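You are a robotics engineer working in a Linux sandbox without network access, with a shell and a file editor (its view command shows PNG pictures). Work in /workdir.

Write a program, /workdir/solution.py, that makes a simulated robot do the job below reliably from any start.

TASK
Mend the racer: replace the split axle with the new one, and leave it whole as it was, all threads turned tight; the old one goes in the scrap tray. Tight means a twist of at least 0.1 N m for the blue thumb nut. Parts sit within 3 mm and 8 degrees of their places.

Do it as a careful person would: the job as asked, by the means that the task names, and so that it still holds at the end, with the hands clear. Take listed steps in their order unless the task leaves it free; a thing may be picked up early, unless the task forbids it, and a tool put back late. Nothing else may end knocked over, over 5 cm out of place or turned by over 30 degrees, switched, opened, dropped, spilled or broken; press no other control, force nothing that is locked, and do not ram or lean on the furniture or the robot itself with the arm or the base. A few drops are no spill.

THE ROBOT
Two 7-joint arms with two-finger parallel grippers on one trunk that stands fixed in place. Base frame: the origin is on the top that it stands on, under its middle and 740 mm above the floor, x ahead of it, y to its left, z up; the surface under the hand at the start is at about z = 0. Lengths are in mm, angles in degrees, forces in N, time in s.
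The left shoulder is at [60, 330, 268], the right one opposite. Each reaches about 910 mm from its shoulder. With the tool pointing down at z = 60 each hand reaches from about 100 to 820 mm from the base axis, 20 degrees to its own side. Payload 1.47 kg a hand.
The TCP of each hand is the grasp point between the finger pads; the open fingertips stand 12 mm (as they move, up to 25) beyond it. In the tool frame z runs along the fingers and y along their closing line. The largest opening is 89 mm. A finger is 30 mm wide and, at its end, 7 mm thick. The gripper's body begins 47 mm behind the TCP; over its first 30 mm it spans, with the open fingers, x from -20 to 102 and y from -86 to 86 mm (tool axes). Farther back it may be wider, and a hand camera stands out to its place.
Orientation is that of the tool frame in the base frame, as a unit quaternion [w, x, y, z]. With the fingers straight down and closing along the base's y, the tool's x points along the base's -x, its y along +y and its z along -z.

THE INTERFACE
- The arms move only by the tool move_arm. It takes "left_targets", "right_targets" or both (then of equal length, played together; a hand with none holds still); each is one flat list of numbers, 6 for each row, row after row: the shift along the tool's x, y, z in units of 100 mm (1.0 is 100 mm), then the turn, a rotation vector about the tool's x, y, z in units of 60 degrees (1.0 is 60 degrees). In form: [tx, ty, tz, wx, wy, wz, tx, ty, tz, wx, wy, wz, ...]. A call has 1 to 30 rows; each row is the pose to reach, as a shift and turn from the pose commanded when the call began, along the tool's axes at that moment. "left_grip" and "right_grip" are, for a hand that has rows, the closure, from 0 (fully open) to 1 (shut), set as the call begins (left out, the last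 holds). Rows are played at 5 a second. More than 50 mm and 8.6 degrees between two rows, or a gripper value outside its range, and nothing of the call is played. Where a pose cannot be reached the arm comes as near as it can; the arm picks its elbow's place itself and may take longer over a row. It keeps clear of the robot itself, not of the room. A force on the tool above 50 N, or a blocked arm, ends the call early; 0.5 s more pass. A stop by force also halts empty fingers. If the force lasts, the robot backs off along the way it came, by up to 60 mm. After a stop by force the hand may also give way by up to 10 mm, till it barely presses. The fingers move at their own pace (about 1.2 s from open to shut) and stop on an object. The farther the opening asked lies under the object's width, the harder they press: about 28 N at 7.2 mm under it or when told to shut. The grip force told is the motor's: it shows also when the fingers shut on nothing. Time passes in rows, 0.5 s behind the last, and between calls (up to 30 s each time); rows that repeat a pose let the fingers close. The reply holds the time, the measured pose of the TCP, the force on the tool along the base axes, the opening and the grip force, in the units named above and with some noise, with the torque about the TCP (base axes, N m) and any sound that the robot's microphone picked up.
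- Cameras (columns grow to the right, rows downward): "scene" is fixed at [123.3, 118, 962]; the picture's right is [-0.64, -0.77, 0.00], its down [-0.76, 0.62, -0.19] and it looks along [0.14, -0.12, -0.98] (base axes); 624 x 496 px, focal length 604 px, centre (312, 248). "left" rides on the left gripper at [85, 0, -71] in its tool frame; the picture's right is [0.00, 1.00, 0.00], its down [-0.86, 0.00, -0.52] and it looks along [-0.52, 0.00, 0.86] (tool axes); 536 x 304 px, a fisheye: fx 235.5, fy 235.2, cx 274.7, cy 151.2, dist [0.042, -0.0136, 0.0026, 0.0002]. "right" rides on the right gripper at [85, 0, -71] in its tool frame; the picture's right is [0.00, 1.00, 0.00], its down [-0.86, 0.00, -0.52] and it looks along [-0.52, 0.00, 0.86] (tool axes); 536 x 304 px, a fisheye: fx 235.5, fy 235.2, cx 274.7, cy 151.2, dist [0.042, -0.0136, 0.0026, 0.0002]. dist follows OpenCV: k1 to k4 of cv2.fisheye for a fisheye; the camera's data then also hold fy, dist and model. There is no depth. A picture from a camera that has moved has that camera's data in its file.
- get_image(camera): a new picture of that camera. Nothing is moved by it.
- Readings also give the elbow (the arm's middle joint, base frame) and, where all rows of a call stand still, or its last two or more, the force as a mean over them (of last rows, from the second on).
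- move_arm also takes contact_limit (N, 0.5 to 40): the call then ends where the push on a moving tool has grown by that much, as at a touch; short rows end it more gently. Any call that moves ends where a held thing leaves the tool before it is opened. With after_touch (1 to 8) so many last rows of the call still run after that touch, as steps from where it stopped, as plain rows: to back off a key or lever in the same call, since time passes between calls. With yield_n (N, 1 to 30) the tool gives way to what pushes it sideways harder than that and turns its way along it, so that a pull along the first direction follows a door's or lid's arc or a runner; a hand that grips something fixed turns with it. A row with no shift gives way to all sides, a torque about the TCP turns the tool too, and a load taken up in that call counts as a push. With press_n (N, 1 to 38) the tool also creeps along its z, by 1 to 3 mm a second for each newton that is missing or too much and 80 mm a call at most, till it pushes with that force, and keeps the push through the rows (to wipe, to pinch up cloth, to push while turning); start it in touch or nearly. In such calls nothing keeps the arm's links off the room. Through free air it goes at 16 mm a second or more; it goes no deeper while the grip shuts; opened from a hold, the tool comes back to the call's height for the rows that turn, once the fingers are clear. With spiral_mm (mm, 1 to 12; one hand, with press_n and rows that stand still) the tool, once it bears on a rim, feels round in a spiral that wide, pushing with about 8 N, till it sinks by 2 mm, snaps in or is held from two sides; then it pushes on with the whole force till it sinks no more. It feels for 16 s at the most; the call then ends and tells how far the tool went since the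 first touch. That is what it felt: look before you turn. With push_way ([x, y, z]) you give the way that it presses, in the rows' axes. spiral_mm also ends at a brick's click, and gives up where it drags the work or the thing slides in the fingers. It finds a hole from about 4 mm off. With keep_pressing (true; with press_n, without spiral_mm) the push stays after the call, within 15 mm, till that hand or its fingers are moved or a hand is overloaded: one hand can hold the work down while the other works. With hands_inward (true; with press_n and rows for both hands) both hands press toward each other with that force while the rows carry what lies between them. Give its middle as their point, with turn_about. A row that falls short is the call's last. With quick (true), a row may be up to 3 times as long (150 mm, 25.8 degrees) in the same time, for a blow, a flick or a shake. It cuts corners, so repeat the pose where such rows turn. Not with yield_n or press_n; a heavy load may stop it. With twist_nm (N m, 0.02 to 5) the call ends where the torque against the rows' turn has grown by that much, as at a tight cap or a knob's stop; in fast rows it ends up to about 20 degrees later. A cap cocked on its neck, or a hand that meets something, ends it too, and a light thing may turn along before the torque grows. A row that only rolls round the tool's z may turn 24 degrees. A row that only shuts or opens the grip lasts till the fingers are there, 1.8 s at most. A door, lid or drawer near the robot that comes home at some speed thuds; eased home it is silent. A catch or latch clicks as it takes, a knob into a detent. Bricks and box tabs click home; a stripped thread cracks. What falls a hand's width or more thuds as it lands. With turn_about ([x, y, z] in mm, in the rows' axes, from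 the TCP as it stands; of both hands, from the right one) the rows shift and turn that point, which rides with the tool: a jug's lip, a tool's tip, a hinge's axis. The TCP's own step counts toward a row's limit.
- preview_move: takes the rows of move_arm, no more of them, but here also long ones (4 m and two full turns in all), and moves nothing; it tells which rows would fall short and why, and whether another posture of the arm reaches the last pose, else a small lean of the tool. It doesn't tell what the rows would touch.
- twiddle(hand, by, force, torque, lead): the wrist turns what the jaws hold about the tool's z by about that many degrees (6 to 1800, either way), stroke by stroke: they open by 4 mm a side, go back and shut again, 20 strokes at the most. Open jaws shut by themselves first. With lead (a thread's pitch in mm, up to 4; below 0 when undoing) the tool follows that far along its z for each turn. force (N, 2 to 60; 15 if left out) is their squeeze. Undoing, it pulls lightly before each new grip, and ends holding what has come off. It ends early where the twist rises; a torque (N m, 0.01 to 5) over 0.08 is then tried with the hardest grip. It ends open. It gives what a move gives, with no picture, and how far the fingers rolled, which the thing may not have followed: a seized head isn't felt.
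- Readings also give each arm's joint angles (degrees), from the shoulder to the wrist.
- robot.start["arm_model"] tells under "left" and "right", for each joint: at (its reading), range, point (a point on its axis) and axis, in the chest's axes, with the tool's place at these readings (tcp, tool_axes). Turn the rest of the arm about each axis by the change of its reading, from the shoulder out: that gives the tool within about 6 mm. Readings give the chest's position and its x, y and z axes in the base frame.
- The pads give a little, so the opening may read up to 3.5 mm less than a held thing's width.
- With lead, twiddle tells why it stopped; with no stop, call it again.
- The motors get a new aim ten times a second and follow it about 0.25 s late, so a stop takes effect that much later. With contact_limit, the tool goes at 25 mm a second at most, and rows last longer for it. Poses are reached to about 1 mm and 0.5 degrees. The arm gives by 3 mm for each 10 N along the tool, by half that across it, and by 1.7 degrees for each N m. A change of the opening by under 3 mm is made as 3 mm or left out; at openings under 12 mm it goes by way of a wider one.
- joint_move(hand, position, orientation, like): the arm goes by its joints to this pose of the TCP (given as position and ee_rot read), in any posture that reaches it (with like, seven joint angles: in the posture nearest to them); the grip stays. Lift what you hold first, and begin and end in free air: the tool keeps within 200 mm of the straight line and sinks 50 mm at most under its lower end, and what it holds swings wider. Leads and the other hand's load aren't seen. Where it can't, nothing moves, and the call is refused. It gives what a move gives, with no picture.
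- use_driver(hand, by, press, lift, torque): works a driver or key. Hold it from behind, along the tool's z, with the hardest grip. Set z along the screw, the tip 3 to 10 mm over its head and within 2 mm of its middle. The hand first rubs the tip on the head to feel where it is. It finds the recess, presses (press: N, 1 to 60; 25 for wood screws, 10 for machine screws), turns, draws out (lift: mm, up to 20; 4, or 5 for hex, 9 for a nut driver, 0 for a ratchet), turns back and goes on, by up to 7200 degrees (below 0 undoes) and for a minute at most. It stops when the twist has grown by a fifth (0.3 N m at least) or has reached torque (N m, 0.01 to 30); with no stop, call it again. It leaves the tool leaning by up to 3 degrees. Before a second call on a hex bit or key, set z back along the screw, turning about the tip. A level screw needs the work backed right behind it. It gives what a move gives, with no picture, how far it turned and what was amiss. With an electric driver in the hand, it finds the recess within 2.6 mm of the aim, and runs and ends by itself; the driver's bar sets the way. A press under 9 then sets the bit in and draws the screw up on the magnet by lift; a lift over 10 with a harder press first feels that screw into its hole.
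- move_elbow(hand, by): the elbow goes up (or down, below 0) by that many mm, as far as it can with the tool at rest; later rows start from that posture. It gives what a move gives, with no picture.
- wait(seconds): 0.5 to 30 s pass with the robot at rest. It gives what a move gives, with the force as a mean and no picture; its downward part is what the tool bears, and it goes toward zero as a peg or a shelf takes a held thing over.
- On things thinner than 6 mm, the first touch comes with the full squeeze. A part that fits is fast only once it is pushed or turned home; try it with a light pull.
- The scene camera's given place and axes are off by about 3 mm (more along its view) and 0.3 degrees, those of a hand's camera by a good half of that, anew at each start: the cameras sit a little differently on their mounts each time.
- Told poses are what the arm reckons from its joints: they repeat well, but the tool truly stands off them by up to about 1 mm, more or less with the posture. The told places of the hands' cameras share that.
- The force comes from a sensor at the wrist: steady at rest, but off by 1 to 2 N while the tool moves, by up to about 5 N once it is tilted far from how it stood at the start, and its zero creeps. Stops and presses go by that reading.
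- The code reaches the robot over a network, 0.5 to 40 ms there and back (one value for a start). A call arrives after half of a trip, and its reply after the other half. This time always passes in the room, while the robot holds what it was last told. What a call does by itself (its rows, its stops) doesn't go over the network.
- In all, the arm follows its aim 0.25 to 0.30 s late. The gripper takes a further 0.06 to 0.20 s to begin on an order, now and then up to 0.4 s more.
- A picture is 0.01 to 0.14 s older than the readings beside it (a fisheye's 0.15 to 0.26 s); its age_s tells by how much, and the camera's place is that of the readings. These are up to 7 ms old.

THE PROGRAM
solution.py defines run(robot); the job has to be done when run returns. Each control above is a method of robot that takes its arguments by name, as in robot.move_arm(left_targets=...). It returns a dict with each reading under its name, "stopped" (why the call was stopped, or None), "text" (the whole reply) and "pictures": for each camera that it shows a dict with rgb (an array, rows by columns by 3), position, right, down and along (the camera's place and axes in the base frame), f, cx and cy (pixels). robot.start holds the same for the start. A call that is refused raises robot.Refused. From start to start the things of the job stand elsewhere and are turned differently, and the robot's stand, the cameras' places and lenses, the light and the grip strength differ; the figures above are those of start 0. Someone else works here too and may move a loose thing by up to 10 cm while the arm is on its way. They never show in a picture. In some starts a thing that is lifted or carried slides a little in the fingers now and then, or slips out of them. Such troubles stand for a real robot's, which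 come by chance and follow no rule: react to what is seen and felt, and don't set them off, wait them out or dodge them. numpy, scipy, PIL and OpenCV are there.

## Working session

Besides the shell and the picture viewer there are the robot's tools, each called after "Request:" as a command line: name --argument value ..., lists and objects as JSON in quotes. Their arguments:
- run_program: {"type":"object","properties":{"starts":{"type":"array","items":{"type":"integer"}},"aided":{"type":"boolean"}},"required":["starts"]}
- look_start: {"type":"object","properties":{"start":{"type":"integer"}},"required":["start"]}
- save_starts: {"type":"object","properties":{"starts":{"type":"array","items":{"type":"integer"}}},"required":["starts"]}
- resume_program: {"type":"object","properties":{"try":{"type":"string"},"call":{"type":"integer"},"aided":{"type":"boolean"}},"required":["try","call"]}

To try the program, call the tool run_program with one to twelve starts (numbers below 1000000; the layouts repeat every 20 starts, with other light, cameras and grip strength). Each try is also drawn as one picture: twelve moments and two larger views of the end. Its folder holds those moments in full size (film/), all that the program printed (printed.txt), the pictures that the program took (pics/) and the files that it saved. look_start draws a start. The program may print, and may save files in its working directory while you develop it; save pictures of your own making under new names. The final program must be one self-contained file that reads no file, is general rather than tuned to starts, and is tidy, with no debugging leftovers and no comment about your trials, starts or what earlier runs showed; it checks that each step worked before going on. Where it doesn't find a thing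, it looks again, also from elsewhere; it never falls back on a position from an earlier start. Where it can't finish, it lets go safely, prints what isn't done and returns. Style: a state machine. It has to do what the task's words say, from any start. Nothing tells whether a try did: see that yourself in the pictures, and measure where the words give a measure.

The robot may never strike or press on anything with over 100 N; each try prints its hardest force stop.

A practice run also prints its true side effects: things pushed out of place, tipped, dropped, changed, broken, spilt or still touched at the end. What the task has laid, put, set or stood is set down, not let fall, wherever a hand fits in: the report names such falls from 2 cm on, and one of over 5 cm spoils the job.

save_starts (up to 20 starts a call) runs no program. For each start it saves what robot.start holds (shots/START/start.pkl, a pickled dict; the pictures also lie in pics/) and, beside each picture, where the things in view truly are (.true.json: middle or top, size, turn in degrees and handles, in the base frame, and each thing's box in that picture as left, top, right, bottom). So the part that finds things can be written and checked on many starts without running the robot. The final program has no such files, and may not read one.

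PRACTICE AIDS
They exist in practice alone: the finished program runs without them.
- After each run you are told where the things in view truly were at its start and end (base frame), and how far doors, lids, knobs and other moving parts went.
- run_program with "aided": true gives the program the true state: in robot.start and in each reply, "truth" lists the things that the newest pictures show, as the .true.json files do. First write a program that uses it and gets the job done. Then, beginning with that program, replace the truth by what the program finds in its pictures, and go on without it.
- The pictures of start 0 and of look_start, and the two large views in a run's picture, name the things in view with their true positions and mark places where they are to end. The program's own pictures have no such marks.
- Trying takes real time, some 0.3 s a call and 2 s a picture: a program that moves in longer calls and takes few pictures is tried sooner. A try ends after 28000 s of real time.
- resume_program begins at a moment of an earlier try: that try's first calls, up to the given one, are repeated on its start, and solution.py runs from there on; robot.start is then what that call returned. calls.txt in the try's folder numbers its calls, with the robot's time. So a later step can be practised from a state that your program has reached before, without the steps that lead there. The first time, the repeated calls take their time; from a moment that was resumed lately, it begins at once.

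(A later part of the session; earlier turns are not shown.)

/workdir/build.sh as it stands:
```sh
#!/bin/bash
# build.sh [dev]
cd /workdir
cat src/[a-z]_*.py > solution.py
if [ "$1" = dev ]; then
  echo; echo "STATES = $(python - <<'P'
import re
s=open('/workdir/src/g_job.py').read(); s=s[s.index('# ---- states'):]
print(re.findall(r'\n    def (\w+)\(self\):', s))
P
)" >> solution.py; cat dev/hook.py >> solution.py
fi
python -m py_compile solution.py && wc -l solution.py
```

```bash
cd /workdir && cat src/a_head.py src/b_solids.py src/c_parts.py
```

```text
"""Mend the toy racer: take it apart, swap the split axle for the new one, and build it up again.

The program is a state machine (class Job). Parts are located by fitting solid models to the hand
camera's pictures, and seated by touch. Lengths are in mm, angles in degrees, poses are 4 x 4 matrices.
"""
from collections import Counter
from copy import copy
from itertools import product

import cv2
import numpy as np
from scipy.optimize import nnls
from scipy.spatial import ConvexHull
from scipy.spatial.transform import Rotation

UP = np.array([0.0, 0.0, 1.0])


# ---------------------------------------------------------------------------------------------- poses

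def pose(shift=(0, 0, 0), turn=(0, 0, 0)):
    """A pose from a shift and a rotation vector."""
    T = np.eye(4)
    T[:3, :3] = Rotation.from_rotvec(np.asarray(turn, float), degrees=True).as_matrix()
    T[:3, 3] = shift
    return T


def flat(x, y, z, yaw=0.0):
    return pose((x, y, z), (0, 0, yaw))


def inverse(T):
    return np.linalg.inv(T)


def apply(T, points):
    return np.asarray(points, float) @ T[:3, :3].T + T[:3, 3]


def turn_of(T):
    return Rotation.from_matrix(T[:3, :3]).as_rotvec(degrees=True)


def shifted(T, shift):
    """The pose moved along the base axes."""
    return pose(shift) @ T


def at_height(T, z):
    return shifted(T, (0, 0, z - T[2, 3]))


def heading(T):
    return np.degrees(np.arctan2(T[1, 0], T[0, 0]))


def tilt(T):
    """The angle between the pose's z and straight up."""
    return np.degrees(np.arccos(np.clip(T[2, 2], -1, 1)))


def spun(T, axis, direction):
    """The pose turned about its own y (axis 1) or z (2) till the next axis points most nearly along the direction."""
    local = np.roll(direction @ T[:3, :3], -axis)
    return T @ pose(turn=np.eye(3)[axis] * np.degrees(np.arctan2(local[2], local[1])))


def wrap(angle, period=360.0):
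    return (angle + period / 2) % period - period / 2


def gap(A, B):
    """Distance and angle between two poses."""
    return np.linalg.norm(A[:3, 3] - B[:3, 3]), np.linalg.norm(turn_of(inverse(A) @ B))


def apart(A, B):
    """Distance between two poses as seen from above."""
    return np.linalg.norm(A[:2, 3] - B[:2, 3])


# --------------------------------------------------------------------------------------------- shapes
# A shape is a list of convex solids (colour, corner points). x points to the racer's nose, z up.

def prism(profile, ys):
    """An outline in (x, z), drawn out between two values of y."""
    return np.array([(x, y, z) for x, z in profile for y in ys], float)


def box(xs, ys, zs):
    return prism([(x, z) for x in xs for z in zs], ys)


def lathe(rings, x=0.0, sides=20):
    """A solid round an upright axis, from (radius, z) rings."""
    a = np.arange(sides) * 2 * np.pi / sides
    return np.vstack([np.c_[x + r * np.cos(a), r * np.sin(a), np.full(sides, z)] for r, z in rings])


def roller(rings):
    """A solid round the y axis, from (radius, y) rings."""
    return lathe(rings)[:, [0, 2, 1]]


def both_sides(colour, points):
    return [(colour, points), (colour, points * (1, -1, 1))]


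def placed(T, shape):
    return [(colour, apply(T, points)) for colour, points in shape]


def corners(shape):
    return np.vstack([points for _, points in shape])


def middle(shape):
    return (corners(shape).min(0) + corners(shape).max(0)) / 2


def surface(shape):
    """Points spread evenly over the outside of a shape: places, normals and colours."""
    random, hulls = np.random.default_rng(0), [ConvexHull(solid) for _, solid in shape]
    places, normals, colours = [], [], []
    for (colour, solid), hull in zip(shape, hulls):
        faces = solid[hull.simplices]
        areas = np.linalg.norm(np.cross(faces[:, 1] - faces[:, 0], faces[:, 2] - faces[:, 0]), axis=1)
        picks = random.choice(len(faces), int(hull.area), p=areas / areas.sum())
        points = np.einsum('ij,ijk->ik', random.dirichlet((1, 1, 1), len(picks)), faces[picks])
        outward = hull.equations[picks, :3]
        probes = np.c_[points + 0.5 * outward, np.ones(len(picks))]
        bare = np.all([(probes @ other.equations.T).max(axis=1) > 0 for other in hulls], axis=0)
        places.append(points[bare])
        normals.append(outward[bare])
        colours += [colour] * bare.sum()
    return np.vstack(places), np.vstack(normals), colours


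def rise_over(shape, others):
    """How far a shape must rise to pass well over the others."""
    own, other = (np.array([(solid.min(0), solid.max(0)) for _, solid in solids]) for solids in (shape, others))
    low, high = own[:, None, 0], own[:, None, 1]
    above = np.all((low < other[:, 1] + 15)[..., :2] & (high > other[:, 0] - 15)[..., :2], axis=2)
    return np.max(other[:, 1, 2] + 10 - low[..., 2], where=above, initial=-np.inf)


def clearance(shape, others, enough=10.0):
    """The least distance between two shapes, as far as it is less than enough."""
    for _, first in shape:
        low, high = first.min(0), first.max(0)
        for _, second in others:
            if np.all(second.min(0) < high + enough) and np.all(second.max(0) > low - enough):
                sums = np.repeat(1e3 * np.eye(2), (len(first), len(second)), axis=1)
                system = np.vstack([np.vstack([first - low, low - second]).T, sums])
                enough = min(enough, nnls(system, np.array([0, 0, 0, 1e3, 1e3]), maxiter=1000)[1])
    return enough


def fingertip(opening):
    """How far the fingertips stand beyond the TCP; the fingers swing on 55 mm links."""
    return np.sqrt(55.0 ** 2 - (opening / 2 - 9.0) ** 2) - 29.7


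def finger_shape(opening):
    """The fingers and their links in the tool frame, a little oversize."""
    y, z = opening / 2, fingertip(opening)
    blade = np.vstack([box((-16, 16), (y - 1, y + 8), (z + 1,)), box((-17, 17), (y - 1, y + 15), (z - 45,))])
    link = np.vstack([box((-17, 17), (y + 3, y + 28), (z - 36,)), box((-17, 17), (max(y - 5, 0), y + 62), (z - 72,))])
    return both_sides('hidden', blade) + both_sides('hidden', link)


def hand_shape(opening):
    return finger_shape(opening) + [('hidden', box((-20, 102), (-86, 86), (-77, -47))),
                                    ('hidden', box((-50, 110), (-70, 70), (-170, -77))),
                                    ('hidden', box((-70, 70), (-70, 70), (-300, -170)))]


# ---------------------------------------------------------------------------------------------- the kit
# Body, wing and chassis are drawn as they stand in the racer, whose origin is on the table under its middle.

BOARD = 8.0     # top of the repair board
PITCH = 1.25    # of the studs' thread
OPEN = 89.0     # the fingers' largest opening


def axle_shape(inner, outer):
    tyre = roller([(15.4, inner), (17.8, inner + 2), (17.8, outer - 2), (15.4, outer)])
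    return [('white', roller([(1.8, -inner), (1.8, inner)])), *both_sides('dark', tyre),
            *both_sides('yellow', roller([(12, outer - 1), (12, outer + 0.2)]))]


NUT = [('blue', lathe([(12.6, -7), (12.6, 7)]))]
AXLE = axle_shape(20.2, 37.7)
BODY = [('white', box((96, 112.3), (-26.8, 26.8), (38, 41))),
        ('green', prism([(50, 38), (103.4, 39), (103.4, 41.6), (50, 56)], (-13, 13))),
        ('green', box((-85, 50.4), (-17.2, 17.2), (38, 56))),
        *both_sides('green', prism([(-37.7, 38), (25.8, 38), (25.8, 50.8), (-10, 50.8), (-37.7, 44.4)], (17, 27))),
        *both_sides('green', box((-85, -34.4), (13, 17.2), (56, 59.5))),
        ('dark', lathe([(12.5, 56), (12.5, 57)], -4)),
        ('red', lathe([(7.2, 57.3), (8.3, 61.5), (7.2, 65.6), (4.8, 68.3), (1.4, 69.7)], -4))]
WING = [('white', box((-77, -31.1), (-11.8, 11.8), (56, 60.5))),
        ('white', box((-77.4, -69.8), (-11.8, 11.8), (56, 63.7))),
        ('white', box((-99.7, -76.2), (-25, 25), (60.1, 63))),
        *both_sides('red', box((-101.5, -74.5), (25, 28.1), (54.1, 69)))]
CHASSIS = [('dark', box((-85, 85), (-18, 18), (18, 24))),
           *both_sides('dark', box((-84.5, 84.5), (12.7, 18), (18, 37))),
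           ('dark', lathe([(4, 22), (4, 64), (2, 66)], 34)),
           ('dark', lathe([(4, 22), (4, 69), (2, 71)], -44)),
           *placed(pose((58.4, 0, 28.5)), axle_shape(19.8, 31.8)),
           *both_sides('hidden', box((-35, 35), (18, 28), (8, 25)))]
CRADLE = [('white', box((x - 2.5, x + 2.5), (-48, 28), (8, 16))) for x in (-201.5, -168.5)]
BOARD_TOP = [('hidden', box((-318, 318), (-173, 83), (BOARD,)))]
BACKDROP = [('hidden', np.vstack([box((-340, 340), (-900, -190 - 0.6 * z), (z,)) for z in layer]))
            for layer in ((0, 60), (60, 120), (120, 190), (190, 268))]  # the room that the leaning leaflet may take
BACKDROP += [('hidden', box((-900, -650), (-900, 900), (0, 900)))]      # and the side wall
TRAY = [('red', box((-59, 59), (-64, 64), (8, 12))),
        *both_sides('red', box((-59, 59), (61, 64), (8, 38))),
        ('red', box((56, 59), (-64, 64), (8, 38))), ('red', box((-59, -56), (-64, 64), (8, 38)))]


class Thing:
    """Something on the table: its shape about its own origin, and where it was last seen."""

    def __init__(self, name, shape, period=360, axis=None):
        self.name, self.shape = name, shape
        self.period = period    # the turn about the upright after which it looks the same (0: any)
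        self.axis = axis        # the one of its axes about which it is round
        self.rest = 0.0         # height of its origin when it lies on the board
        self.pose = None

    @property
    def radius(self):
        return np.linalg.norm(corners(self.shape)[:, :2], axis=1).max()

    def solids(self):
        return [] if self.pose is None else placed(self.pose, self.shape)

    def lying(self, T):
        """The thing flat on the board, under the pose."""
        return flat(*T[:2, 3], self.rest, heading(T))

    def spread(self, spreads):
        """The spreads of shift and turn, without the turn that leaves a round thing as it is."""
        return np.array(spreads) * [1, 1, 1, *(axis != self.axis for axis in range(3))]

    def is_near(self, A, B, distance, angle):
        """Whether the thing lies much the same at two poses."""
        shift, turn = gap(A, B)
        if self.axis is not None:
            turn = np.degrees(np.arccos(min(abs(A[:3, self.axis] @ B[:3, self.axis]), 1)))
        return shift < distance and turn < angle


class Hold:
    """A way to hold a part: the fingers close along the frame's y, and the TCP stands at a depth over its origin."""

    def __init__(self, width, depth, shift=(0, 0, 0), turn=(0, 0, 0), squeeze=10):
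        self.width = width                              # between the pads
        self.open = min(width + 17, OPEN)               # the opening to come down with
        self.shut = width - squeeze                     # the opening asked for to hold it
        self.frame = pose(shift, turn)
        self.tool = pose((0, 0, depth), (180, 0, 0))
        self.swings = np.arange(-180, 180, 7.5)         # of the hand about that y

    def narrowed(self):
        """The same hold for tight places."""
        hold = copy(self)
        hold.open = self.width + 8
        return hold


class Part(Thing):
    """A part of the racer."""

    def __init__(self, name, shape, home, holds, makeshifts, entry, push=3, **symmetry):
        super().__init__(name, shape, **symmetry)
        self.home = pose(home)          # its pose in the racer
        self.holds = holds              # by these it is taken out and put in
        self.makeshifts = makeshifts + [hold.narrowed() for hold in holds + makeshifts]     # where it lies awkwardly
        self.entry = entry              # how far above its home it first meets the racer
        self.push = push                # the force that it may take to seat it
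        self.rest = BOARD - corners(shape)[:, 2].min()
        self.place = 'racer'            # or 'board' or 'tray' where it was set down; None in the hand or astray


def pinches(part, T):
    """More holds for a part that lies at T: from above, wherever two spots of it face each other."""
    points = apply(T, surface(part.shape)[0])
    centre, holds = points.mean(axis=0), []
    for yaw, along in product(range(0, 180, 15), range(-40, 41, 10)):
        frame = flat(*centre, yaw) @ pose((along, 0, 0))
        between = apply(inverse(frame), points)
        between = between[np.abs(between[:, 0]) < 14]
        if len(between) < 50:
            continue
        first, second = (between[y > y.max() - 0.7].mean(axis=0) for y in (-between[:, 1], between[:, 1]))
        width, (_, y, z) = np.ptp(between[:, 1]), (first + second) / 2
        if 11 < width < 76 and np.linalg.norm(second - first) < 1.13 * width:
            hold = Hold(width, fingertip(width) - abs(second[2] - first[2]) / 2 - 6)
            hold.frame, hold.swings = inverse(T) @ frame @ pose((0, y, z)), (0,)
            holds += [hold, hold.narrowed()]
    return holds


FINGERTIPS = Hold(25.3, 26)     # on a nut, so far out that the hand can lean both ways with the nut on the board


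def make_nut(name, home):
    holds = [Hold(25.3, 20.8, turn=(0, 0, yaw)) for yaw in range(0, 180, 30)]
    off_centre = [Hold(25.3, 20.8, apply(flat(0, 0, 0, yaw), (8, 0, 0)), (0, 0, yaw)) for yaw in range(0, 360, 45)]
    return Part(name, NUT, home, holds, off_centre, entry=10, period=0, axis=2)


def make_axle(name, squeeze):
    hubs, tyres = Hold(75.4, 10, squeeze=squeeze), [Hold(35.6, 17, (0, y, 0), (0, 0, 90)) for y in (-29, 29)]
    return Part(name, AXLE, (-62, 0, 28.5), [hubs], tyres, entry=13, push=8, period=180, axis=1)


def make_body():
    pods, deck, helmet = Hold(53.8, 16), Hold(18, 28, (35, 0, 1), (90, 0, 0)), Hold(16.6, 21.5, (1, 0, 15.5))
    return Part('body', placed(pose((5, 0, -46)), BODY), (-5, 0, 46), [pods], [deck, helmet], entry=32)


def make_wing():
    plates, tongue = Hold(56.2, 16.5), Hold(23.6, 22, (36, 0, -3.5))
    lengthwise = Hold(68.6, 15.5, (22.6, 0, -2.5), (0, 0, 90))
    one_plate = [Hold(15, 17, (0, y, -0.5), (90, 0, 0)) for y in (-26, 26)]
    shape = placed(pose((88, 0, -62)), WING)
    return Part('wing', shape, (-88, 0, 62), [plates], [tongue, lengthwise, *one_plate], entry=15)
```

```bash
cd /workdir && cat src/f_arm.py; cat dev/sm.sh; ls runs | tail -20
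```

```text
# ------------------------------------------------------------------------------------------------ arms

POSTURE = [55, -25, -25, 145, -10, 60, -90]     # the right arm's joints, with the elbow up and to its own side
FOLDED = [55, -50, -25, 155, -10, 30, -40]      # the same with the hand drawn in, where it has room to swing


class Trouble(Exception):
    """A step went wrong in a way that another attempt may mend."""


def upright(x, y, z, yaw):
    """The tool pointing down, its camera side toward the heading yaw."""
    return flat(x, y, z, yaw) @ pose(turn=(180, 0, 0))


class Arm:
    """One arm. Every move starts from the measured pose, so that small offsets don't add up."""

    def __init__(self, robot, side):
        self.robot, self.side = robot, side
        self.shoulder = np.array(robot.start['arm_model'][side]['point'][0][:2])
        self.read(robot.start)

    def read(self, reply):
        w, x, y, z = reply[self.side + '_ee_rot']
        self.tool = pose(reply[self.side + '_position'], Rotation.from_quat([x, y, z, w]).as_rotvec(degrees=True))
        self.force = np.array(reply.get(self.side + '_mean force', reply[self.side + '_ft_force']))
        self.twist = reply[self.side + '_moment'][2]
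        self.opening = reply[self.side + '_opening']
        self.grip_force = reply[self.side + '_finger_force']
        self.joints = reply[self.side + '_joint angles']

    def targets(self, rows):
        return {self.side + '_targets': (np.array(rows, float) / (100, 100, 100, 60, 60, 60)).ravel().tolist()}

    def play(self, rows, rest=0, opening=None, **options):
        """Play rows of shift and turn, then rest; tells whether they ran to their end."""
        if opening is not None:
            options[self.side + '_grip'] = float(np.clip(1 - opening / OPEN, 0, 1))
        reply = self.robot.move_arm(**self.targets(rows + rows[-1:] * rest), **options)
        self.read(reply)
        return not reply['stopped']

    def swing_to(self, target):
        """By how much the arm swings about its shoulder on the way to the pose."""
        now, then = (complex(*(T[:2, 3] - self.shoulder)) for T in (self.tool, target))
        return np.angle(then / now, deg=True)

    def wrist_at(self, target):
        """About the last joint's angle at the pose; for a small change it never goes the long way round."""
        way = inverse(self.tool) @ target
        change = np.degrees(np.arctan2(way[1, 0] - way[0, 1], way[0, 0] + way[1, 1])) + self.swing_to(target)
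        return self.joints[6] + change if abs(change) < 25 else wrap(self.joints[6] + change)

    def cramp(self, target):
        """How much too near the shoulder the pose brings the wrist."""
        return max(0.0, 205 - np.linalg.norm(apply(target, (0, 0, -247)) - (*self.shoulder, 268)))

    def path(self, target, step, turn=8.0):
        """Poses in the tool's frame that lead straight to the target, rolling the way the wrist has room for."""
        roll = self.wrist_at(target) - self.joints[6] - self.swing_to(target)
        way = inverse(self.tool) @ target
        lean = turn_of(way @ pose(turn=(0, 0, -roll)))
        count = int(max(np.linalg.norm(way[:3, 3]) / step, np.hypot(roll, np.linalg.norm(lean)) / turn)) + 1
        return [pose(way[:3, 3] * s, lean * s) @ pose(turn=(0, 0, roll * s)) for s in np.linspace(0, 1, count + 1)]

    def reaches(self, target):
        rows = [(*T[:3, 3], *turn_of(T)) for T in self.path(target, 100, 30)[1:]]
        verdict = self.robot.preview_move(**self.targets(rows)).get(self.side + ' hand would fall short') or ''
        return str(len(rows)) not in verdict.split('(')[0].replace(',', ' ').split()

    def move(self, target, step=30.0, rest=0, **options):
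        """Go straight to the pose; tells whether nothing stopped it."""
        path = self.path(target, step)
        for first in range(0, len(path) - 1, 21):
            legs = [inverse(path[first]) @ T for T in path[first + 1:first + 22]]
            if not self.play([(*T[:3, 3], *turn_of(T)) for T in legs], rest * (first + 22 >= len(path)), **options):
                return False
        return True

    def go(self, target, **options):
        """Move through free air."""
        if not self.move(target, **options):
            raise Trouble('the arm was stopped on its way')
        distance, angle = gap(self.tool, target)
        if distance > 8 or angle > 5:
            raise Trouble('the arm fell short')

    def settle(self, target):
        """Come to rest on the pose; the joints stick a little, so what is left is made up in part steps."""
        if gap(self.tool, target)[0] > 1:
            self.go(target, step=15, rest=2)
        for _ in range(4):
            if apart(self.tool, target) < 0.4:
                return
            self.play([(*0.6 * (inverse(self.tool) @ target)[:2, 3], 0, 0, 0, 0)], rest=2)

    def rise(self, by, step=15.0, **options):
        self.go(shifted(self.tool, (0, 0, by)), step=step, **options)

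    def fingers(self, opening):
        self.play([np.zeros(6)], opening=opening)

    def roll(self, angle, advance=0.0, rate=23.0, **options):
        """Turn about the tool's z, clockwise from above, and advance along it."""
        shares = np.linspace(0, 1, int(abs(angle) / rate) + 2)[1:]
        return self.play([(0, 0, advance * s, 0, 0, angle * s) for s in shares], **options)

    def is_contorted(self):
        return not (5 < self.joints[0] < 110 and -75 < self.joints[2] < 50 and self.joints[5] > 0)

    def pose_at(self, joints):
        """About the tool's pose with the joints at these angles."""
        model = self.robot.start['arm_model'][self.side]
        T = pose(model['tcp'], Rotation.from_matrix(np.transpose(model['tool_axes'])).as_rotvec(degrees=True))
        for point, axis, at, angle in reversed(list(zip(model['point'], model['axis'], model['at'], joints))):
            T = pose(point, np.multiply(axis, angle - at)) @ inverse(pose(point)) @ T
        return shifted(T, self.robot.start['chest position'])

    def move_joints(self, like, target=None):
        """Go by the joints into a posture, or to a pose in a posture like it; tells whether there was a way."""
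        target = self.pose_at(like) if target is None else target
        x, y, z, w = Rotation.from_matrix(target[:3, :3]).as_quat().tolist()
        position = target[:3, 3].tolist()
        try:
            self.read(self.robot.joint_move(hand=self.side, position=position, orientation=[w, x, y, z], like=like))
        except self.robot.Refused:
            return False
        return True

    def straighten(self):
        """High over the table, go back into the working posture, the tool pointing down."""
        for dx, dy in ((0, 0), (40, 0), (0, -40), (0, 40), (-40, 0)):
            if self.tool[2, 3] < 250:
                self.move(shifted(self.tool, (dx, dy, 40)))
            self.move(at_height(self.tool, max(self.tool[2, 3], 330)))
            if self.tool[2, 3] > 250:
                break
        else:
            raise Trouble('the arm cannot rise')
        target = upright(*np.clip(self.tool[:3, 3], (260, -330, 330), (330, 100, 380)), 180)
        if self.move_joints(POSTURE, target):
            return
        bend = np.copysign(25, self.joints[5])      # where the hand would swing too wide, the wrist unwinds bit by bit
        for wrist in np.linspace((self.joints[4], bend, self.joints[6]), (-10, bend, -40), 4).tolist():
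            self.move_joints(FOLDED[:4] + wrist)
        self.move_joints(FOLDED)
        if not self.move_joints(POSTURE, target):
            self.go(target)

    def has(self, hold):
        """Whether the fingers press on something as wide as the hold."""
        return self.grip_force > 4 and hold.shut + 1 < self.opening < hold.width + 3


#!/bin/bash
# sm.sh RUN-prefix : summary of drops, troubles, and first close hunt after each
for d in /workdir/runs/$1*; do echo "== $(basename $d)"; python - $d <<'P'
import sys, re
t = 0; last = ''
for l in open(sys.argv[1] + '/log.txt'):
    m = re.match(r'  #\d+ ([\d.]+) ', l)
    if m: t = float(m[1])
    if l.startswith('DROP'): print(f' {t:.0f}', l.strip().replace('.0', ''))
    if l.startswith('PRINT') and 'The racer is' not in l and not ('stopped on its way' in l and last == 'D'): print(f' {t:.0f}', l.strip()[6:100])
    if l.startswith(('DROP', 'PRINT')): last = l[0]
    if 'passed its limit' in l: print(f' {t:.0f} FORCE')
    if 'Traceback' in l: print(' TRACEBACK')
    m = re.match(r"\s+HUNT (.*?) \[\d.*?\] (\[.*?\]) h(\S+) t(\S+) agree (\S+) true (.*)", l)
    if m:
        import numpy as np
        c = np.array(eval(m[2])); tr = eval(m[6])
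        if not tr: print(f' {t:.0f}   hunt {m[1]} a{m[5]} no truth'); continue
        e = np.linalg.norm(c - tr[0][0]); key = (m[1], tuple(np.round(np.array(tr[0][0]) / 4)))
        bad = e > 4 or (abs(int(m[4]) - tr[0][2]) > 10 and 'axle' not in m[1] and 'nut' not in m[1])
        if bad or key != globals().get('prev'): print(f' {t:.0f}   hunt {m[1]} true {[int(v) for v in tr[0][0]]} t{tr[0][2]} a{m[5]}', f'BAD err {e:.0f} t{m[4]}' if bad else '')
        prev = key
P
done
020_start64
020_start65
020_start68
020_start74
020_start77
021_start62
022_start62
023_start62
024_start62
025_start62
026_start62
027_start62
028_start43
028_start50
028_start58
028_start62
028_start64
028_start71
028_start74
028_start77
```

```bash
cd /workdir && awk 'length>120' src/*.py; ./build.sh dev
```

```text
1635 solution.py
```

Request:
run_program --starts '[50,43,58,74,40,48,55]' --aided true

```text
start 50: the program ran to its end; ended at 1015 s after 596 calls; force stops 0; side effects: none; picture: runs/029_start50/film.png
truly, at the start (base frame, mm): narrow axle middle [230.0, -22.0, 29.0], turned -90.0 degrees; new axle middle [283.0, -352.0, 26.0], turned -121.0 degrees; green racer body middle [230.0, -66.0, 54.0], turned -90.0 degrees; white racer wing middle [230.0, -146.0, 62.0], turned -90.0 degrees; blue thumb nut middle [230.0, -46.0, 63.0], turned -90.0 degrees; blue thumb nut middle [230.0, -124.0, 68.0], turned -90.0 degrees; split axle middle [230.0, -142.0, 29.0], turned -90.0 degrees; scrap tray top [295.0, 155.0, 12.0], turned -90.0 degrees; racer leaflet middle [547.0, -43.0, 133.0], turned -91.0 degrees; scrap tray middle [295.0, 155.0, 23.0], turned -90.0 degrees; racer repair kit board middle [275.0, -80.0, 14.0], turned -90.0 degrees; racer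 chassis middle [230.0, -80.0, 44.0], turned -90.0 degrees; red t-shirt middle [383.0, 401.0, 32.0], its own corners (two of the hem, then the upper outer ends) [[304.0, 397.0, 1.0], [376.0, 406.0, 1.0], [432.0, 303.0, 1.0], [328.0, 478.0, 1.0]], the middle of its top edge [466.0, 380.0, 5.0], 20% lying open
truly, at the end (base frame, mm): narrow axle middle [230.0, -23.0, 29.0], turned -90.0 degrees; new axle middle [230.0, -143.0, 29.0], turned -91.0 degrees; green racer body middle [230.0, -67.0, 54.0], turned -91.0 degrees; white racer wing middle [229.0, -147.0, 62.0], turned -91.0 degrees; blue thumb nut middle [231.0, -46.0, 63.0], turned -36.0 degrees; blue thumb nut middle [230.0, -124.0, 68.0], turned 41.0 degrees; split axle middle [297.0, 156.0, 30.0], turned -90.0 degrees; scrap tray top [295.0, 155.0, 12.0], turned -90.0 degrees; racer chassis middle [230.0, -80.0, 44.0], turned -91.0 degrees; racer repair kit board middle [275.0, -80.0, 14.0], turned -90.0 degrees; red t-shirt middle [383.0, 401.0, 32.0], its own corners (two of the hem, then the upper outer ends) [[304.0, 397.0, 1.0], [376.0, 406.0, 1.0], [432.0, 303.0, 1.0], [328.0, 478.0, 1.0]], the middle of its top edge [466.0, 380.0, 5.0], 20% lying open; racer leaflet middle [547.0, -43.0, 133.0], turned -91.0 degrees; scrap tray middle [295.0, 155.0, 23.0], turned -90.0 degrees; blue plug middle [137.0, 612.0, 6.0], turned -90.0 degrees; blue plug middle [137.0, 658.0, 6.0], turned -90.0 degrees
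1015.2 ('The racer is whole again with its new axle and tight nuts;

start 43: the program ran to its end; ended at 990 s after 594 calls; force stops 0; side effects: none; picture: runs/029_start43/film.png
truly, at the start (base frame, mm): narrow axle middle [280.0, -72.0, 29.0], turned -90.0 degrees; new axle middle [362.0, -384.0, 26.0], turned 142.0 degrees; green racer body middle [280.0, -116.0, 54.0], turned -90.0 degrees; white racer wing middle [280.0, -196.0, 62.0], turned -90.0 degrees; blue thumb nut middle [280.0, -96.0, 63.0], turned -90.0 degrees; blue thumb nut middle [280.0, -174.0, 68.0], turned -90.0 degrees; split axle middle [280.0, -192.0, 29.0], turned -90.0 degrees; scrap tray top [345.0, 105.0, 12.0], turned -90.0 degrees; scrap tray middle [345.0, 105.0, 23.0], turned -90.0 degrees; racer chassis middle [280.0, -130.0, 44.0], turned -90.0 degrees; racer repair kit board middle [325.0, -130.0, 14.0], turned -90.0 degrees; racer leaflet middle [584.0, -75.0, 133.0], turned -89.0 degrees
truly, at the end (base frame, mm): narrow axle middle [280.0, -72.0, 29.0], turned -91.0 degrees; new axle middle [280.0, -192.0, 29.0], turned -90.0 degrees; green racer body middle [280.0, -117.0, 54.0], turned -91.0 degrees; white racer wing middle [279.0, -196.0, 62.0], turned -91.0 degrees; blue thumb nut middle [281.0, -96.0, 63.0], turned 12.0 degrees; blue thumb nut middle [280.0, -174.0, 68.0], turned 86.0 degrees; split axle middle [346.0, 105.0, 30.0], turned 91.0 degrees; scrap tray top [345.0, 105.0, 12.0], turned -90.0 degrees; racer chassis middle [280.0, -130.0, 44.0], turned -91.0 degrees; racer repair kit board middle [325.0, -130.0, 14.0], turned -90.0 degrees; racer leaflet middle [584.0, -75.0, 133.0], turned -89.0 degrees; red t-shirt middle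 [433.0, 351.0, 32.0], its own corners (two of the hem, then the upper outer ends) [[354.0, 347.0, 1.0], [426.0, 356.0, 1.0], [482.0, 253.0, 1.0], [378.0, 428.0, 1.0]], the middle of its top edge [516.0, 330.0, 5.0], 20% lying open; scrap tray middle [345.0, 105.0, 23.0], turned -90.0 degrees; blue plug middle [187.0, 562.0, 6.0], turned -90.0 degrees; blue plug middle [187.0, 608.0, 6.0], turned -90.0 degrees; green plug middle [190.0, 672.0, 6.0], turned -90.0 degrees
989.5 ('The racer is whole again with its new axle and tight nuts;

start 58: the program ran to its end; ended at 1659 s after 1051 calls; force stops 0; side effects: none; picture: runs/029_start58/film.png
truly, at the start (base frame, mm): narrow axle middle [230.0, -22.0, 29.0], turned -90.0 degrees; new axle middle [301.0, -341.0, 26.0], turned 20.0 degrees; green racer body middle [230.0, -66.0, 54.0], turned -90.0 degrees; white racer wing middle [230.0, -146.0, 62.0], turned -90.0 degrees; blue thumb nut middle [230.0, -46.0, 63.0], turned -90.0 degrees; blue thumb nut middle [230.0, -124.0, 68.0], turned -90.0 degrees; split axle middle [230.0, -142.0, 29.0], turned -90.0 degrees; scrap tray top [295.0, 155.0, 12.0], turned -90.0 degrees; scrap tray middle [295.0, 155.0, 23.0], turned -90.0 degrees; racer leaflet middle [547.0, -2.0, 133.0], turned -88.0 degrees; racer chassis middle [230.0, -80.0, 44.0], turned -90.0 degrees; racer repair kit board middle [275.0, -80.0, 14.0], turned -90.0 degrees; red t-shirt middle [383.0, 401.0, 32.0], its own corners (two of the hem, then the upper outer ends) [[304.0, 397.0, 1.0], [376.0, 406.0, 1.0], [432.0, 303.0, 1.0], [328.0, 478.0, 1.0]], the middle of its top edge [466.0, 380.0, 5.0], 20% lying open
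truly, at the end (base frame, mm): narrow axle middle [231.0, -23.0, 29.0], turned -91.0 degrees; new axle middle [229.0, -143.0, 29.0], turned 89.0 degrees; green racer body middle [230.0, -67.0, 54.0], turned -91.0 degrees; white racer wing middle [229.0, -147.0, 62.0], turned -92.0 degrees; blue thumb nut middle [231.0, -46.0, 63.0], turned 44.0 degrees; blue thumb nut middle [230.0, -124.0, 68.0], turned -13.0 degrees; split axle middle [296.0, 154.0, 30.0], turned -90.0 degrees; scrap tray top [295.0, 155.0, 12.0], turned -90.0 degrees; racer chassis middle [230.0, -80.0, 44.0], turned -91.0 degrees; racer repair kit board middle [275.0, -80.0, 14.0], turned -90.0 degrees; red t-shirt middle [383.0, 401.0, 32.0], its own corners (two of the hem, then the upper outer ends) [[304.0, 397.0, 1.0], [376.0, 406.0, 1.0], [432.0, 303.0, 1.0], [328.0, 478.0, 1.0]], the middle of its top edge [466.0, 380.0, 5.0], 20% lying open; scrap tray middle [295.0, 155.0, 23.0], turned -90.0 degrees; racer leaflet middle [547.0, -2.0, 133.0], turned -88.0 degrees; blue plug middle [137.0, 612.0, 6.0], turned -90.0 degrees
1659.2 ('The racer is whole again with its new axle and tight nuts;

start 74: the program ran to its end; ended at 1301 s after 856 calls; force stops 0; side effects: none; picture: runs/029_start74/film.png
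truly, at the start (base frame, mm): narrow axle middle [230.0, -22.0, 29.0], turned -90.0 degrees; new axle middle [240.0, -265.0, 26.0], turned -90.0 degrees; green racer body middle [230.0, -66.0, 54.0], turned -90.0 degrees; white racer wing middle [230.0, -146.0, 62.0], turned -90.0 degrees; blue thumb nut middle [230.0, -46.0, 63.0], turned -90.0 degrees; blue thumb nut middle [230.0, -124.0, 68.0], turned -90.0 degrees; split axle middle [230.0, -142.0, 29.0], turned -90.0 degrees; scrap tray top [295.0, 155.0, 12.0], turned -90.0 degrees; racer leaflet middle [524.0, -144.0, 133.0], turned -90.0 degrees; scrap tray middle [295.0, 155.0, 23.0], turned -90.0 degrees; racer chassis middle [230.0, -80.0, 44.0], turned -90.0 degrees; racer repair kit board middle [275.0, -80.0, 14.0], turned -90.0 degrees; red t-shirt middle [383.0, 401.0, 32.0], its own corners (two of the hem, then the upper outer ends) [[304.0, 397.0, 1.0], [376.0, 406.0, 1.0], [432.0, 303.0, 1.0], [328.0, 478.0, 1.0]], the middle of its top edge [466.0, 380.0, 5.0], 20% lying open
truly, at the end (base frame, mm): narrow axle middle [230.0, -22.0, 29.0], turned -90.0 degrees; new axle middle [230.0, -142.0, 29.0], turned -90.0 degrees; green racer body middle [230.0, -67.0, 54.0], turned -90.0 degrees; white racer wing middle [230.0, -146.0, 62.0], turned -91.0 degrees; blue thumb nut middle [231.0, -46.0, 63.0], turned -55.0 degrees; blue thumb nut middle [230.0, -124.0, 68.0], turned -124.0 degrees; split axle middle [296.0, 153.0, 30.0], turned -90.0 degrees; scrap tray top [295.0, 155.0, 12.0], turned -90.0 degrees; racer chassis middle [230.0, -80.0, 44.0], turned -91.0 degrees; racer repair kit board middle [275.0, -80.0, 14.0], turned -90.0 degrees; racer leaflet middle [524.0, -144.0, 133.0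], turned -90.0 degrees; red t-shirt middle [383.0, 401.0, 32.0], its own corners (two of the hem, then the upper outer ends) [[304.0, 397.0, 1.0], [376.0, 406.0, 1.0], [432.0, 303.0, 1.0], [328.0, 478.0, 1.0]], the middle of its top edge [466.0, 380.0, 5.0], 20% lying open; scrap tray middle [295.0, 155.0, 23.0], turned -90.0 degrees; blue plug middle [137.0, 612.0, 6.0], turned -90.0 degrees; blue plug middle [137.0, 658.0, 6.0], turned -90.0 degrees
1301.3 ('The racer is whole again with its new axle and tight nuts;

start 40: the program ran to its end; ended at 848 s after 516 calls; force stops 0; side effects: none; picture: runs/029_start40/film.png
truly, at the start (base frame, mm): narrow axle middle [280.0, 28.0, 29.0], turned -90.0 degrees; new axle middle [324.0, -290.0, 26.0], turned -57.0 degrees; green racer body middle [280.0, -16.0, 54.0], turned -90.0 degrees; white racer wing middle [280.0, -96.0, 62.0], turned -90.0 degrees; blue thumb nut middle [280.0, 4.0, 63.0], turned -90.0 degrees; blue thumb nut middle [280.0, -74.0, 68.0], turned -90.0 degrees; split axle middle [280.0, -92.0, 29.0], turned -90.0 degrees; scrap tray top [345.0, 205.0, 12.0], turned -90.0 degrees; racer leaflet middle [601.0, -99.0, 133.0], turned -95.0 degrees; racer chassis middle [280.0, -30.0, 44.0], turned -90.0 degrees; scrap tray middle [345.0, 205.0, 23.0], turned -90.0 degrees; racer repair kit board middle [325.0, -30.0, 14.0], turned -90.0 degrees
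truly, at the end (base frame, mm): narrow axle middle [280.0, 28.0, 29.0], turned -90.0 degrees; new axle middle [281.0, -92.0, 29.0], turned -90.0 degrees; green racer body middle [281.0, -17.0, 54.0], turned -90.0 degrees; white racer wing middle [280.0, -96.0, 62.0], turned -90.0 degrees; blue thumb nut middle [280.0, 4.0, 63.0], turned 93.0 degrees; blue thumb nut middle [280.0, -74.0, 68.0], turned 39.0 degrees; split axle middle [346.0, 204.0, 30.0], turned -90.0 degrees; scrap tray top [345.0, 205.0, 12.0], turned -90.0 degrees; racer chassis middle [280.0, -30.0, 44.0], turned -91.0 degrees; racer repair kit board middle [325.0, -30.0, 14.0], turned -90.0 degrees; red t-shirt middle [433.0, 451.0, 32.0], its own corners (two of the hem, then the upper outer ends) [[354.0, 447.0, 1.0], [426.0, 456.0, 1.0], [482.0, 353.0, 1.0], [378.0, 528.0, 1.0]], the middle of its top edge [516.0, 430.0, 5.0], 20% lying open; racer leaflet middle [601.0, -99.0, 133.0], turned -95.0 degrees; scrap tray middle [345.0, 205.0, 23.0], turned -90.0 degrees; blue plug middle [187.0, 662.0, 6.0], turned -90.0 degrees; blue plug middle [187.0, 708.0, 6.0], turned -90.0 degrees
848.4 ('The racer is whole again with its new axle and tight nuts;

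start 48: the program ran to its end; ended at 1067 s after 626 calls; force stops 0; side effects: none; picture: runs/029_start48/film.png
truly, at the start (base frame, mm): narrow axle middle [280.0, 28.0, 29.0], turned -90.0 degrees; new axle middle [290.0, -215.0, 26.0], turned -90.0 degrees; green racer body middle [280.0, -16.0, 54.0], turned -90.0 degrees; white racer wing middle [280.0, -96.0, 62.0], turned -90.0 degrees; blue thumb nut middle [280.0, 4.0, 63.0], turned -90.0 degrees; blue thumb nut middle [280.0, -74.0, 68.0], turned -90.0 degrees; split axle middle [280.0, -92.0, 29.0], turned -90.0 degrees; scrap tray top [345.0, 205.0, 12.0], turned -90.0 degrees; racer chassis middle [280.0, -30.0, 44.0], turned -90.0 degrees; scrap tray middle [345.0, 205.0, 23.0], turned -90.0 degrees; racer leaflet middle [583.0, -6.0, 133.0], turned -88.0 degrees; racer repair kit board middle [325.0, -30.0, 14.0], turned -90.0 degrees; red t-shirt middle [433.0, 451.0, 32.0], its own corners (two of the hem, then the upper outer ends) [[354.0, 447.0, 1.0], [426.0, 456.0, 1.0], [482.0, 353.0, 1.0], [378.0, 528.0, 1.0]], the middle of its top edge [516.0, 430.0, 5.0], 20% lying open
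truly, at the end (base frame, mm): narrow axle middle [280.0, 28.0, 29.0], turned -91.0 degrees; new axle middle [280.0, -92.0, 29.0], turned -90.0 degrees; green racer body middle [280.0, -17.0, 54.0], turned -90.0 degrees; white racer wing middle [280.0, -97.0, 62.0], turned -89.0 degrees; blue thumb nut middle [280.0, 4.0, 63.0], turned -138.0 degrees; blue thumb nut middle [280.0, -74.0, 68.0], turned 109.0 degrees; split axle middle [346.0, 204.0, 30.0], turned -90.0 degrees; scrap tray top [345.0, 205.0, 12.0], turned -90.0 degrees; racer chassis middle [280.0, -30.0, 44.0], turned -91.0 degrees; racer repair kit board middle [325.0, -30.0, 14.0], turned -90.0 degrees; racer leaflet middle [583.0, -6.0, 133.0], turned -88.0 degrees; red t-shirt middle [433.0, 451.0, 32.0], its own corners (two of the hem, then the upper outer ends) [[354.0, 447.0, 1.0], [426.0, 456.0, 1.0], [482.0, 353.0, 1.0], [378.0, 528.0, 1.0]], the middle of its top edge [516.0, 430.0, 5.0], 20% lying open; scrap tray middle [345.0, 205.0, 23.0], turned -90.0 degrees; blue plug middle [187.0, 662.0, 6.0], turned -90.0 degrees; blue plug middle [187.0, 708.0, 6.0], turned -90.0 degrees
1066.9 ('The racer is whole again with its new axle and tight nuts;

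start 55: the program ran to its end; ended at 871 s after 530 calls; force stops 0; side effects: none; picture: runs/029_start55/film.png
truly, at the start (base frame, mm): narrow axle middle [280.0, 28.0, 29.0], turned -90.0 degrees; new axle middle [316.0, -292.0, 26.0], turned 92.0 degrees; green racer body middle [280.0, -16.0, 54.0], turned -90.0 degrees; white racer wing middle [280.0, -96.0, 62.0], turned -90.0 degrees; blue thumb nut middle [280.0, 4.0, 63.0], turned -90.0 degrees; blue thumb nut middle [280.0, -74.0, 68.0], turned -90.0 degrees; split axle middle [280.0, -92.0, 29.0], turned -90.0 degrees; scrap tray top [345.0, 205.0, 12.0], turned -90.0 degrees; scrap tray middle [345.0, 205.0, 23.0], turned -90.0 degrees; racer leaflet middle [589.0, -18.0, 133.0], turned -87.0 degrees; racer chassis middle [280.0, -30.0, 44.0], turned -90.0 degrees; racer repair kit board middle [325.0, -30.0, 14.0], turned -90.0 degrees; red t-shirt middle [433.0, 451.0, 32.0], its own corners (two of the hem, then the upper outer ends) [[354.0, 447.0, 1.0], [426.0, 456.0, 1.0], [482.0, 353.0, 1.0], [378.0, 528.0, 1.0]], the middle of its top edge [516.0, 430.0, 5.0], 20% lying open
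truly, at the end (base frame, mm): narrow axle middle [281.0, 27.0, 29.0], turned -91.0 degrees; new axle middle [280.0, -93.0, 29.0], turned 90.0 degrees; green racer body middle [281.0, -17.0, 54.0], turned -91.0 degrees; white racer wing middle [279.0, -97.0, 62.0], turned -91.0 degrees; blue thumb nut middle [281.0, 4.0, 63.0], turned 163.0 degrees; blue thumb nut middle [280.0, -74.0, 68.0], turned 86.0 degrees; split axle middle [346.0, 205.0, 30.0], turned -90.0 degrees; scrap tray top [345.0, 205.0, 12.0], turned -90.0 degrees; racer chassis middle [280.0, -30.0, 44.0], turned -91.0 degrees; racer repair kit board middle [325.0, -30.0, 14.0], turned -90.0 degrees; red t-shirt middle [433.0, 451.0, 32.0], its own corners (two of the hem, then the upper outer ends) [[354.0, 447.0, 1.0], [426.0, 456.0, 1.0], [482.0, 353.0, 1.0], [378.0, 528.0, 1.0]], the middle of its top edge [516.0, 430.0, 5.0], 20% lying open; racer leaflet middle [589.0, -18.0, 133.0], turned -87.0 degrees; scrap tray middle [345.0, 205.0, 23.0], turned -90.0 degrees; blue plug middle [187.0, 662.0, 6.0], turned -90.0 degrees
871.3 ('The racer is whole again with its new axle and tight nuts;
```

```bash
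cd /workdir && dev/sm.sh 029; ls runs/029_start50 | grep -v pkl; cat runs/029_start50/report* 2>/dev/null | head -30
```

```text
== 029_start40
 139 DROP front nut board [-6, 61, 106]
 159   hunt front nut true [273, 40, 60] t10 a0.98 
== 029_start43
 153 DROP front nut board [-18, 138, 106]
 174   hunt front nut true [260, 14, 15] t0 a0.95 
 450 DROP split axle tray [40, 122, 114]
 469   hunt split axle true [322, -6, 26] t0 a0.93 
== 029_start48
 142 DROP front nut board [-39, 152, 105]
 164   hunt front nut true [240, 121, 15] t0 a0.88 
 502 seat: the arm was stopped on its way
 520   hunt new axle true [290, -215, 26] t0 a0.91 
 705 DROP wing racer [57, -132, 103]
 726   hunt wing true [317, -147, 16] t0 a0.97 
== 029_start50
 152 DROP front nut board [-30, 168, 106]
 173   hunt front nut true [201, 95, 15] t0 a1.00 
 354 DROP rear nut board [22, -80, 109]
 375   hunt rear nut true [247, -172, 73] t18 a1.00 
 671 DROP body racer [0, -5, 106]
 692   hunt body true [229, -67, 54] t0 a0.91 
== 029_start55
 258 DROP rear nut board [103, -213, 109]
 279   hunt rear nut true [384, -243, 15] t0 a0.87 
== 029_start58
 298 DROP wing board [-1, -89, 104]
 319   hunt wing true [232, -147, 65] t8 a0.97 
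 423 DROP body board [71, -3, 105]
 444   hunt body true [308, -64, 24] t0 a0.90 
 537 DROP split axle tray [0, -63, 116]
 558   hunt split axle true [231, -132, 41] t2 a0.96 
 784 DROP FLIP rear nut
 834   hunt rear nut true [348, 51, 20] t90 a1.00 
 862 DROP rear nut racer [124, 134, 99]
 883   hunt rear nut true [347, 48, 21] t90 a1.00 
 968   hunt rear nut true [346, 49, 15] t180 a0.91 
 1124 inspect: the arm fell short
 1149   hunt rear nut true [354, -63, 20] t90 a0.98 
 1242   hunt rear nut true [354, -67, 15] t0 a0.92 
 1451 DROP front nut racer [-33, 228, 106]
 1472   hunt front nut true [198, 140, 15] t0 a0.89 
== 029_start74
 421 grasp: the fingers met something on their way to the body
 464 DROP body racer [1, -5, 103]
 485   hunt body true [230, -67, 54] t0 a0.93 
 550 DROP FLIP rear nut
 606   hunt rear nut true [351, 46, 20] t90 a1.00 
 661   hunt rear nut true [352, 41, 15] t180 a0.88 
 806 inspect: the arm fell short
 830   hunt rear nut true [348, -64, 21] t90 a0.97 
 954 DROP rear nut racer [68, -10, 109]
 973   hunt rear nut true [291, -92, 15] t0 a0.86 
calls.txt
film
film.png
log.txt
pics
printed.txt
solution.py
```

```bash
cd /workdir && python dev/lg.py 029_start74 775 812 nut j | cut -c1-260 | tail -40; echo; python dev/lg.py 029_start74 405 440 body m | cut -c1-260 | tail -30
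```

```text
#551 775.2 1 [0,0,0,0,0,0] {g0.52} -> [318.4,-94.1,115] F[-0.35,-0.29,0.06] Mz 0 o42 J[17,-14,26,151,8,42,-53]
#552 776.6 4 [23.7,5.7,33.3,3.5,-24.8,14.4]  -> [324.4,-69.9,81.6] F[-0.3,-0.4,0.2] Mz 0.01 o42 J[19,14,32,127,-19,66,-12]
#553 777.7 3 [5.4,0.3,13,0,0.1,0.2]  -> [324.6,-70.9,67.4] F[0.05,-0.3,0.03] Mz -0.01 o42 J[19,16,32,127,-20,64,-10]
#554 779.7 7 [0.3,-0.2,31.7,0,0.1,0.2] {c5} -> [321.1,-83.7,38.4] F[-0.1,-0.3,0.3] Mz -0.01 o42 J[19,18,30,130,-23,60,-9]
#555 781 1 [0,0,0,0,0,0] {g0.83} -> [320.6,-83.3,38.5] F[-0.01,-0.29,0.33] Mz 0.01 o25.2 J[19,18,30,130,-22,59,-9]
STATE lift rear nut racer 781 # 555
#556 782.6 5 [-2.5,0,-5.4,0,0,0]  -> [320.8,-83.6,45] F[-0.01,-0.34,0.12] Mz -0.02 o25.2 J[19,17,31,130,-22,60,-10]
STATE turn_over rear nut racer 782.6 # 556
preview 3 every row is in reach
preview 3 right hand would fall short: row 3 (row 3: the arm would meet the robot's body; short by 7 mm and 4 degrees; another posture of the arm reaches the last pose)
preview 3 every row is in reach
preview 3 every row is in reach
preview 3 every row is in reach
preview 3 every row is in reach
preview 3 every row is in reach
preview 3 every row is in reach
EASY [354,-79,39] lean 50 z[0,0.77,-0.64] w25.3 room 10 wrist -31
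#565 784.3 4 [-24.6,-0.2,-53.2,0,0,0]  -> [320.9,-83.3,104] F[0,-0.3,0.2] Mz -0.01 o25.2 J[17,9,33,129,-15,68,-15]
#566 787 10 [11.9,30.6,-5.1,3.4,74.3,-16.2]  -> [354.2,-79.2,103.2] F[-0.9,-0.3,-0.6] Mz -0.12 o25.2 J[17,-5,6,155,85,46,-140]
#567 788.1 3 [-30.1,-0.6,25.4,0.2,-0.1,0.2]  -> [353.3,-78.9,63.8] F[-0.6,-0.3,-0.3] Mz -0.09 o25.2 J[17,3,6,154,91,45,-149]
#568 789.7 5 [-13.8,0.6,11.6,0,0.2,-0.1] {c4} -> [353.4,-79.2,46] F[-0.8,-0.3,-0.3] Mz -0.1 o25.2 J[17,7,6,152,94,44,-153]
#569 791.7 20 [-14.5,0.5,12.6,0,0.2,-0.1] {c3} -> [353.8,-79.1,39.5] F[-0.7,-0.1,-0.1] Mz -0.12 o25.2 J[17,9,6,152,95,44,-155] ["stopped in row 8 : touch
#570 792.9 1 [0,0,0,0,0,0] {g0.59} -> [353.8,-79.1,39.4] F[-0.68,-0.13,-0.15] Mz -0.1 o36.5 J[17,9,6,152,95,44,-155]
#571 794.6 6 [0,0,-79.8,0,0,0]  -> [353.6,-140.8,90.3] F[-0.6,-0.2,-0.5] Mz -0.09 o36.5 J[10,-5,-1,158,76,52,-144]
#572 796 4 [92,-0.4,-76.6,0,0,0]  -> [353,-140.6,209.9] F[-0.5,-0.3,-0.3] Mz -0.07 o36.5 J[7,-27,-1,156,59,62,-119]
STATE inspect rear nut racer 796 # 572
#573 800.8 21 [-8,-73.2,50,-42.2,-6.5,156.8]  -> [280.7,-106.9,172.3] F[-0.5,-0.2,0.2] Mz -0.04 o36.5 J[-10,-50,43,160,57,66,68]
#574 804.1 14 [-26.7,42.7,31.4,13.8,18.9,106.7]  -> [233,-85.5,146.8] F[-0.2,-0.4,0.4] Mz -0.01 o36.5 J[-31,-94,64,150,69,106,175]
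#575 805.5 4 [2.3,0.4,31.8,0.2,0.3,1.8] {g0} -> [231.9,-85.7,140.6] F[-0.3,-0.4,0.2] Mz -0.02 o88.8 J[-31,-96,65,150,71,107,175] ["right hand out of reach,approached as far as the arm can: row 1 (row 1: the arm would meet the robo
PRINT inspect: the arm fell short
STATE recover rear nut racer 805.5 # 575
#576 807 wait 0  {'seconds': 1} -> [231.9,-85.6,140.6] F[-0.34,-0.36,0.22] Mz -0.01 o88.8 J[-31,-96,65,150,71,107,175]
#577 807.8 1 [0,0,0,0,0,0] {g0} -> [231.9,-85.6,140.6] F[-0.33,-0.38,0.22] Mz -0.01 o88.8 J[-31,-96,65,150,71,107,175]
#578 808.5 3 [0,0,-30,0,0,0]  -> [231.9,-85.6,140.6] F[-0.3,-0.4,0.2] Mz -0.01 o88.8 J[-31,-96,65,150,71,107,175] ["right hand out of reach,approached as far as the arm can: row 1 (row 1: the arm would meet the robot's body; short
#579 809.3 2 [-0.2,0.2,-40,0,0,0]  -> [231.9,-85.6,140.6] F[-0.4,-0.4,0.1] Mz -0.02 o88.8 J[-31,-96,65,150,71,107,175] ["right hand out of reach,approached as far as the arm can: row 1 (row 1: the arm would meet the robot's body; 
#580 810 7 [-0.8,1.1,-189.4,0,0,0]  -> [231.9,-85.6,140.6] F[-0.4,-0.3,0.3] Mz -0.01 o88.8 J[-31,-96,65,150,71,107,175] ["right hand out of reach,approached as far as the arm can: row 1 (row 1: the arm would meet the robot's body;
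#581 810.8 2 [-40.1,-0.9,-39.8,0,0,0]  -> [231.9,-85.6,140.6] F[-0.2,-0.4,0.2] Mz -0.02 o88.8 J[-31,-96,65,150,71,107,175] ["right hand out of reach,approached as far as the arm can: row 1 (row 1: the arm would meet the robot's bo
#582 811.5 7 [-0.8,1.1,-189.4,0,0,0]  -> [231.9,-85.6,140.6] F[-0.2,-0.3,0.3] Mz -0.01 o88.8 J[-31,-96,65,150,71,107,175] ["right hand out of reach,approached as far as the arm can: row 1 (row 1: the arm would meet the robot's bod

fit body [32] at [329,-83.5,16,0,0,89.5] moved [-0.5,0.2,0,0,0,-0.1] agree 0.91
fit body [32] at [330,-82.4,16,0,0,-176.9] moved [-0.9,-0.6,0,0,0,3.5] agree 0.23
fit body [32] at [329,-83.5,16,0,0,89.5] moved [0,0,0,0,0,0] agree 0.91
fit body [32] at [329,-84.5,14.1,0,0,89.4] moved [-1,0,-1.9,0,0,-0.1] agree 0.92
preview 1 every row is in reach
preview 1 every row is in reach
EASY [329,-83,32] lean 0 z[0,0,-1] w53.8 room 7.4 wrist -46
#284 421.4 7 [0.1,0.4,32.3,-0.1,-0.1,-0.2] {c5} -> [328.5,-83.3,45.2] F[-0.2,-0.3,1.3] Mz -0.01 o70.8 ["stopped in row 6 : touch
PRINT grasp: the fingers met something on their way to the body
STATE recover body racer 421.4 # 284
preview 10 right hand would fall short: row 7,8,9,10 (row 7: joint 2,7 at its end (1 is at the shoulder); short by 7 mm and 74 degrees; another posture of the arm reaches the last pose)
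preview 4 every row is in reach
preview 4 every row is in reach
EASY [329,-83,32] lean 0 z[0,0,-1] w53.8 room 7.4 wrist -38
#295 SHOT 33 body(366,-12,24)y-89t0
fit body [33] at [368,-30.5,16,0,0,91.2] moved [5,-3,0,0,0,1.2] agree 0.89
fit body [33] at [329,-83.5,16,0,0,89.5] moved [0,0,0,0,0,0] agree 0.00
fit body [33] at [330.6,-90.8,16,0,0,-179.5] moved [-1.7,7.3,0,0,0,1] agree 0.08
fit body [33] at [368,-30.5,16,0,0,91.2] moved [0,0,0,0,0,0] agree 0.89
fit body [33] at [368.4,-31,14.2,0,0,90.9] moved [-0.5,-0.5,-1.8,0,0,-0.3] agree 0.91
preview 2 every row is in reach
preview 1 every row is in reach
EASY [368,-31,32] lean 0 z[0,0,-1] w53.8 room 5.6 wrist -45
#299 SHOT 34 body(366,-12,24)y-89t0
fit body [34] at [367.8,-30.5,16,0,0,91.1] moved [4,0.1,0,0,0,1.1] agree 0.91
fit body [34] at [367.8,-30.5,16,0,0,91.1] moved [0,0.1,0,0,0,-0.1] agree 0.91
fit body [34] at [368.8,-29.4,16,0,0,-174.8] moved [-0.9,-1.1,0,0,0,4] agree 0.19
fit body [34] at [367.8,-30.5,16,0,0,91.1] moved [0,0,0,0,0,0] agree 0.91
fit body [34] at [367.8,-31.4,14.2,0,0,91.1] moved [-0.9,0,-1.8,0,0,0] agree 0.92
STATE inspect body racer 436.5 # 299
```

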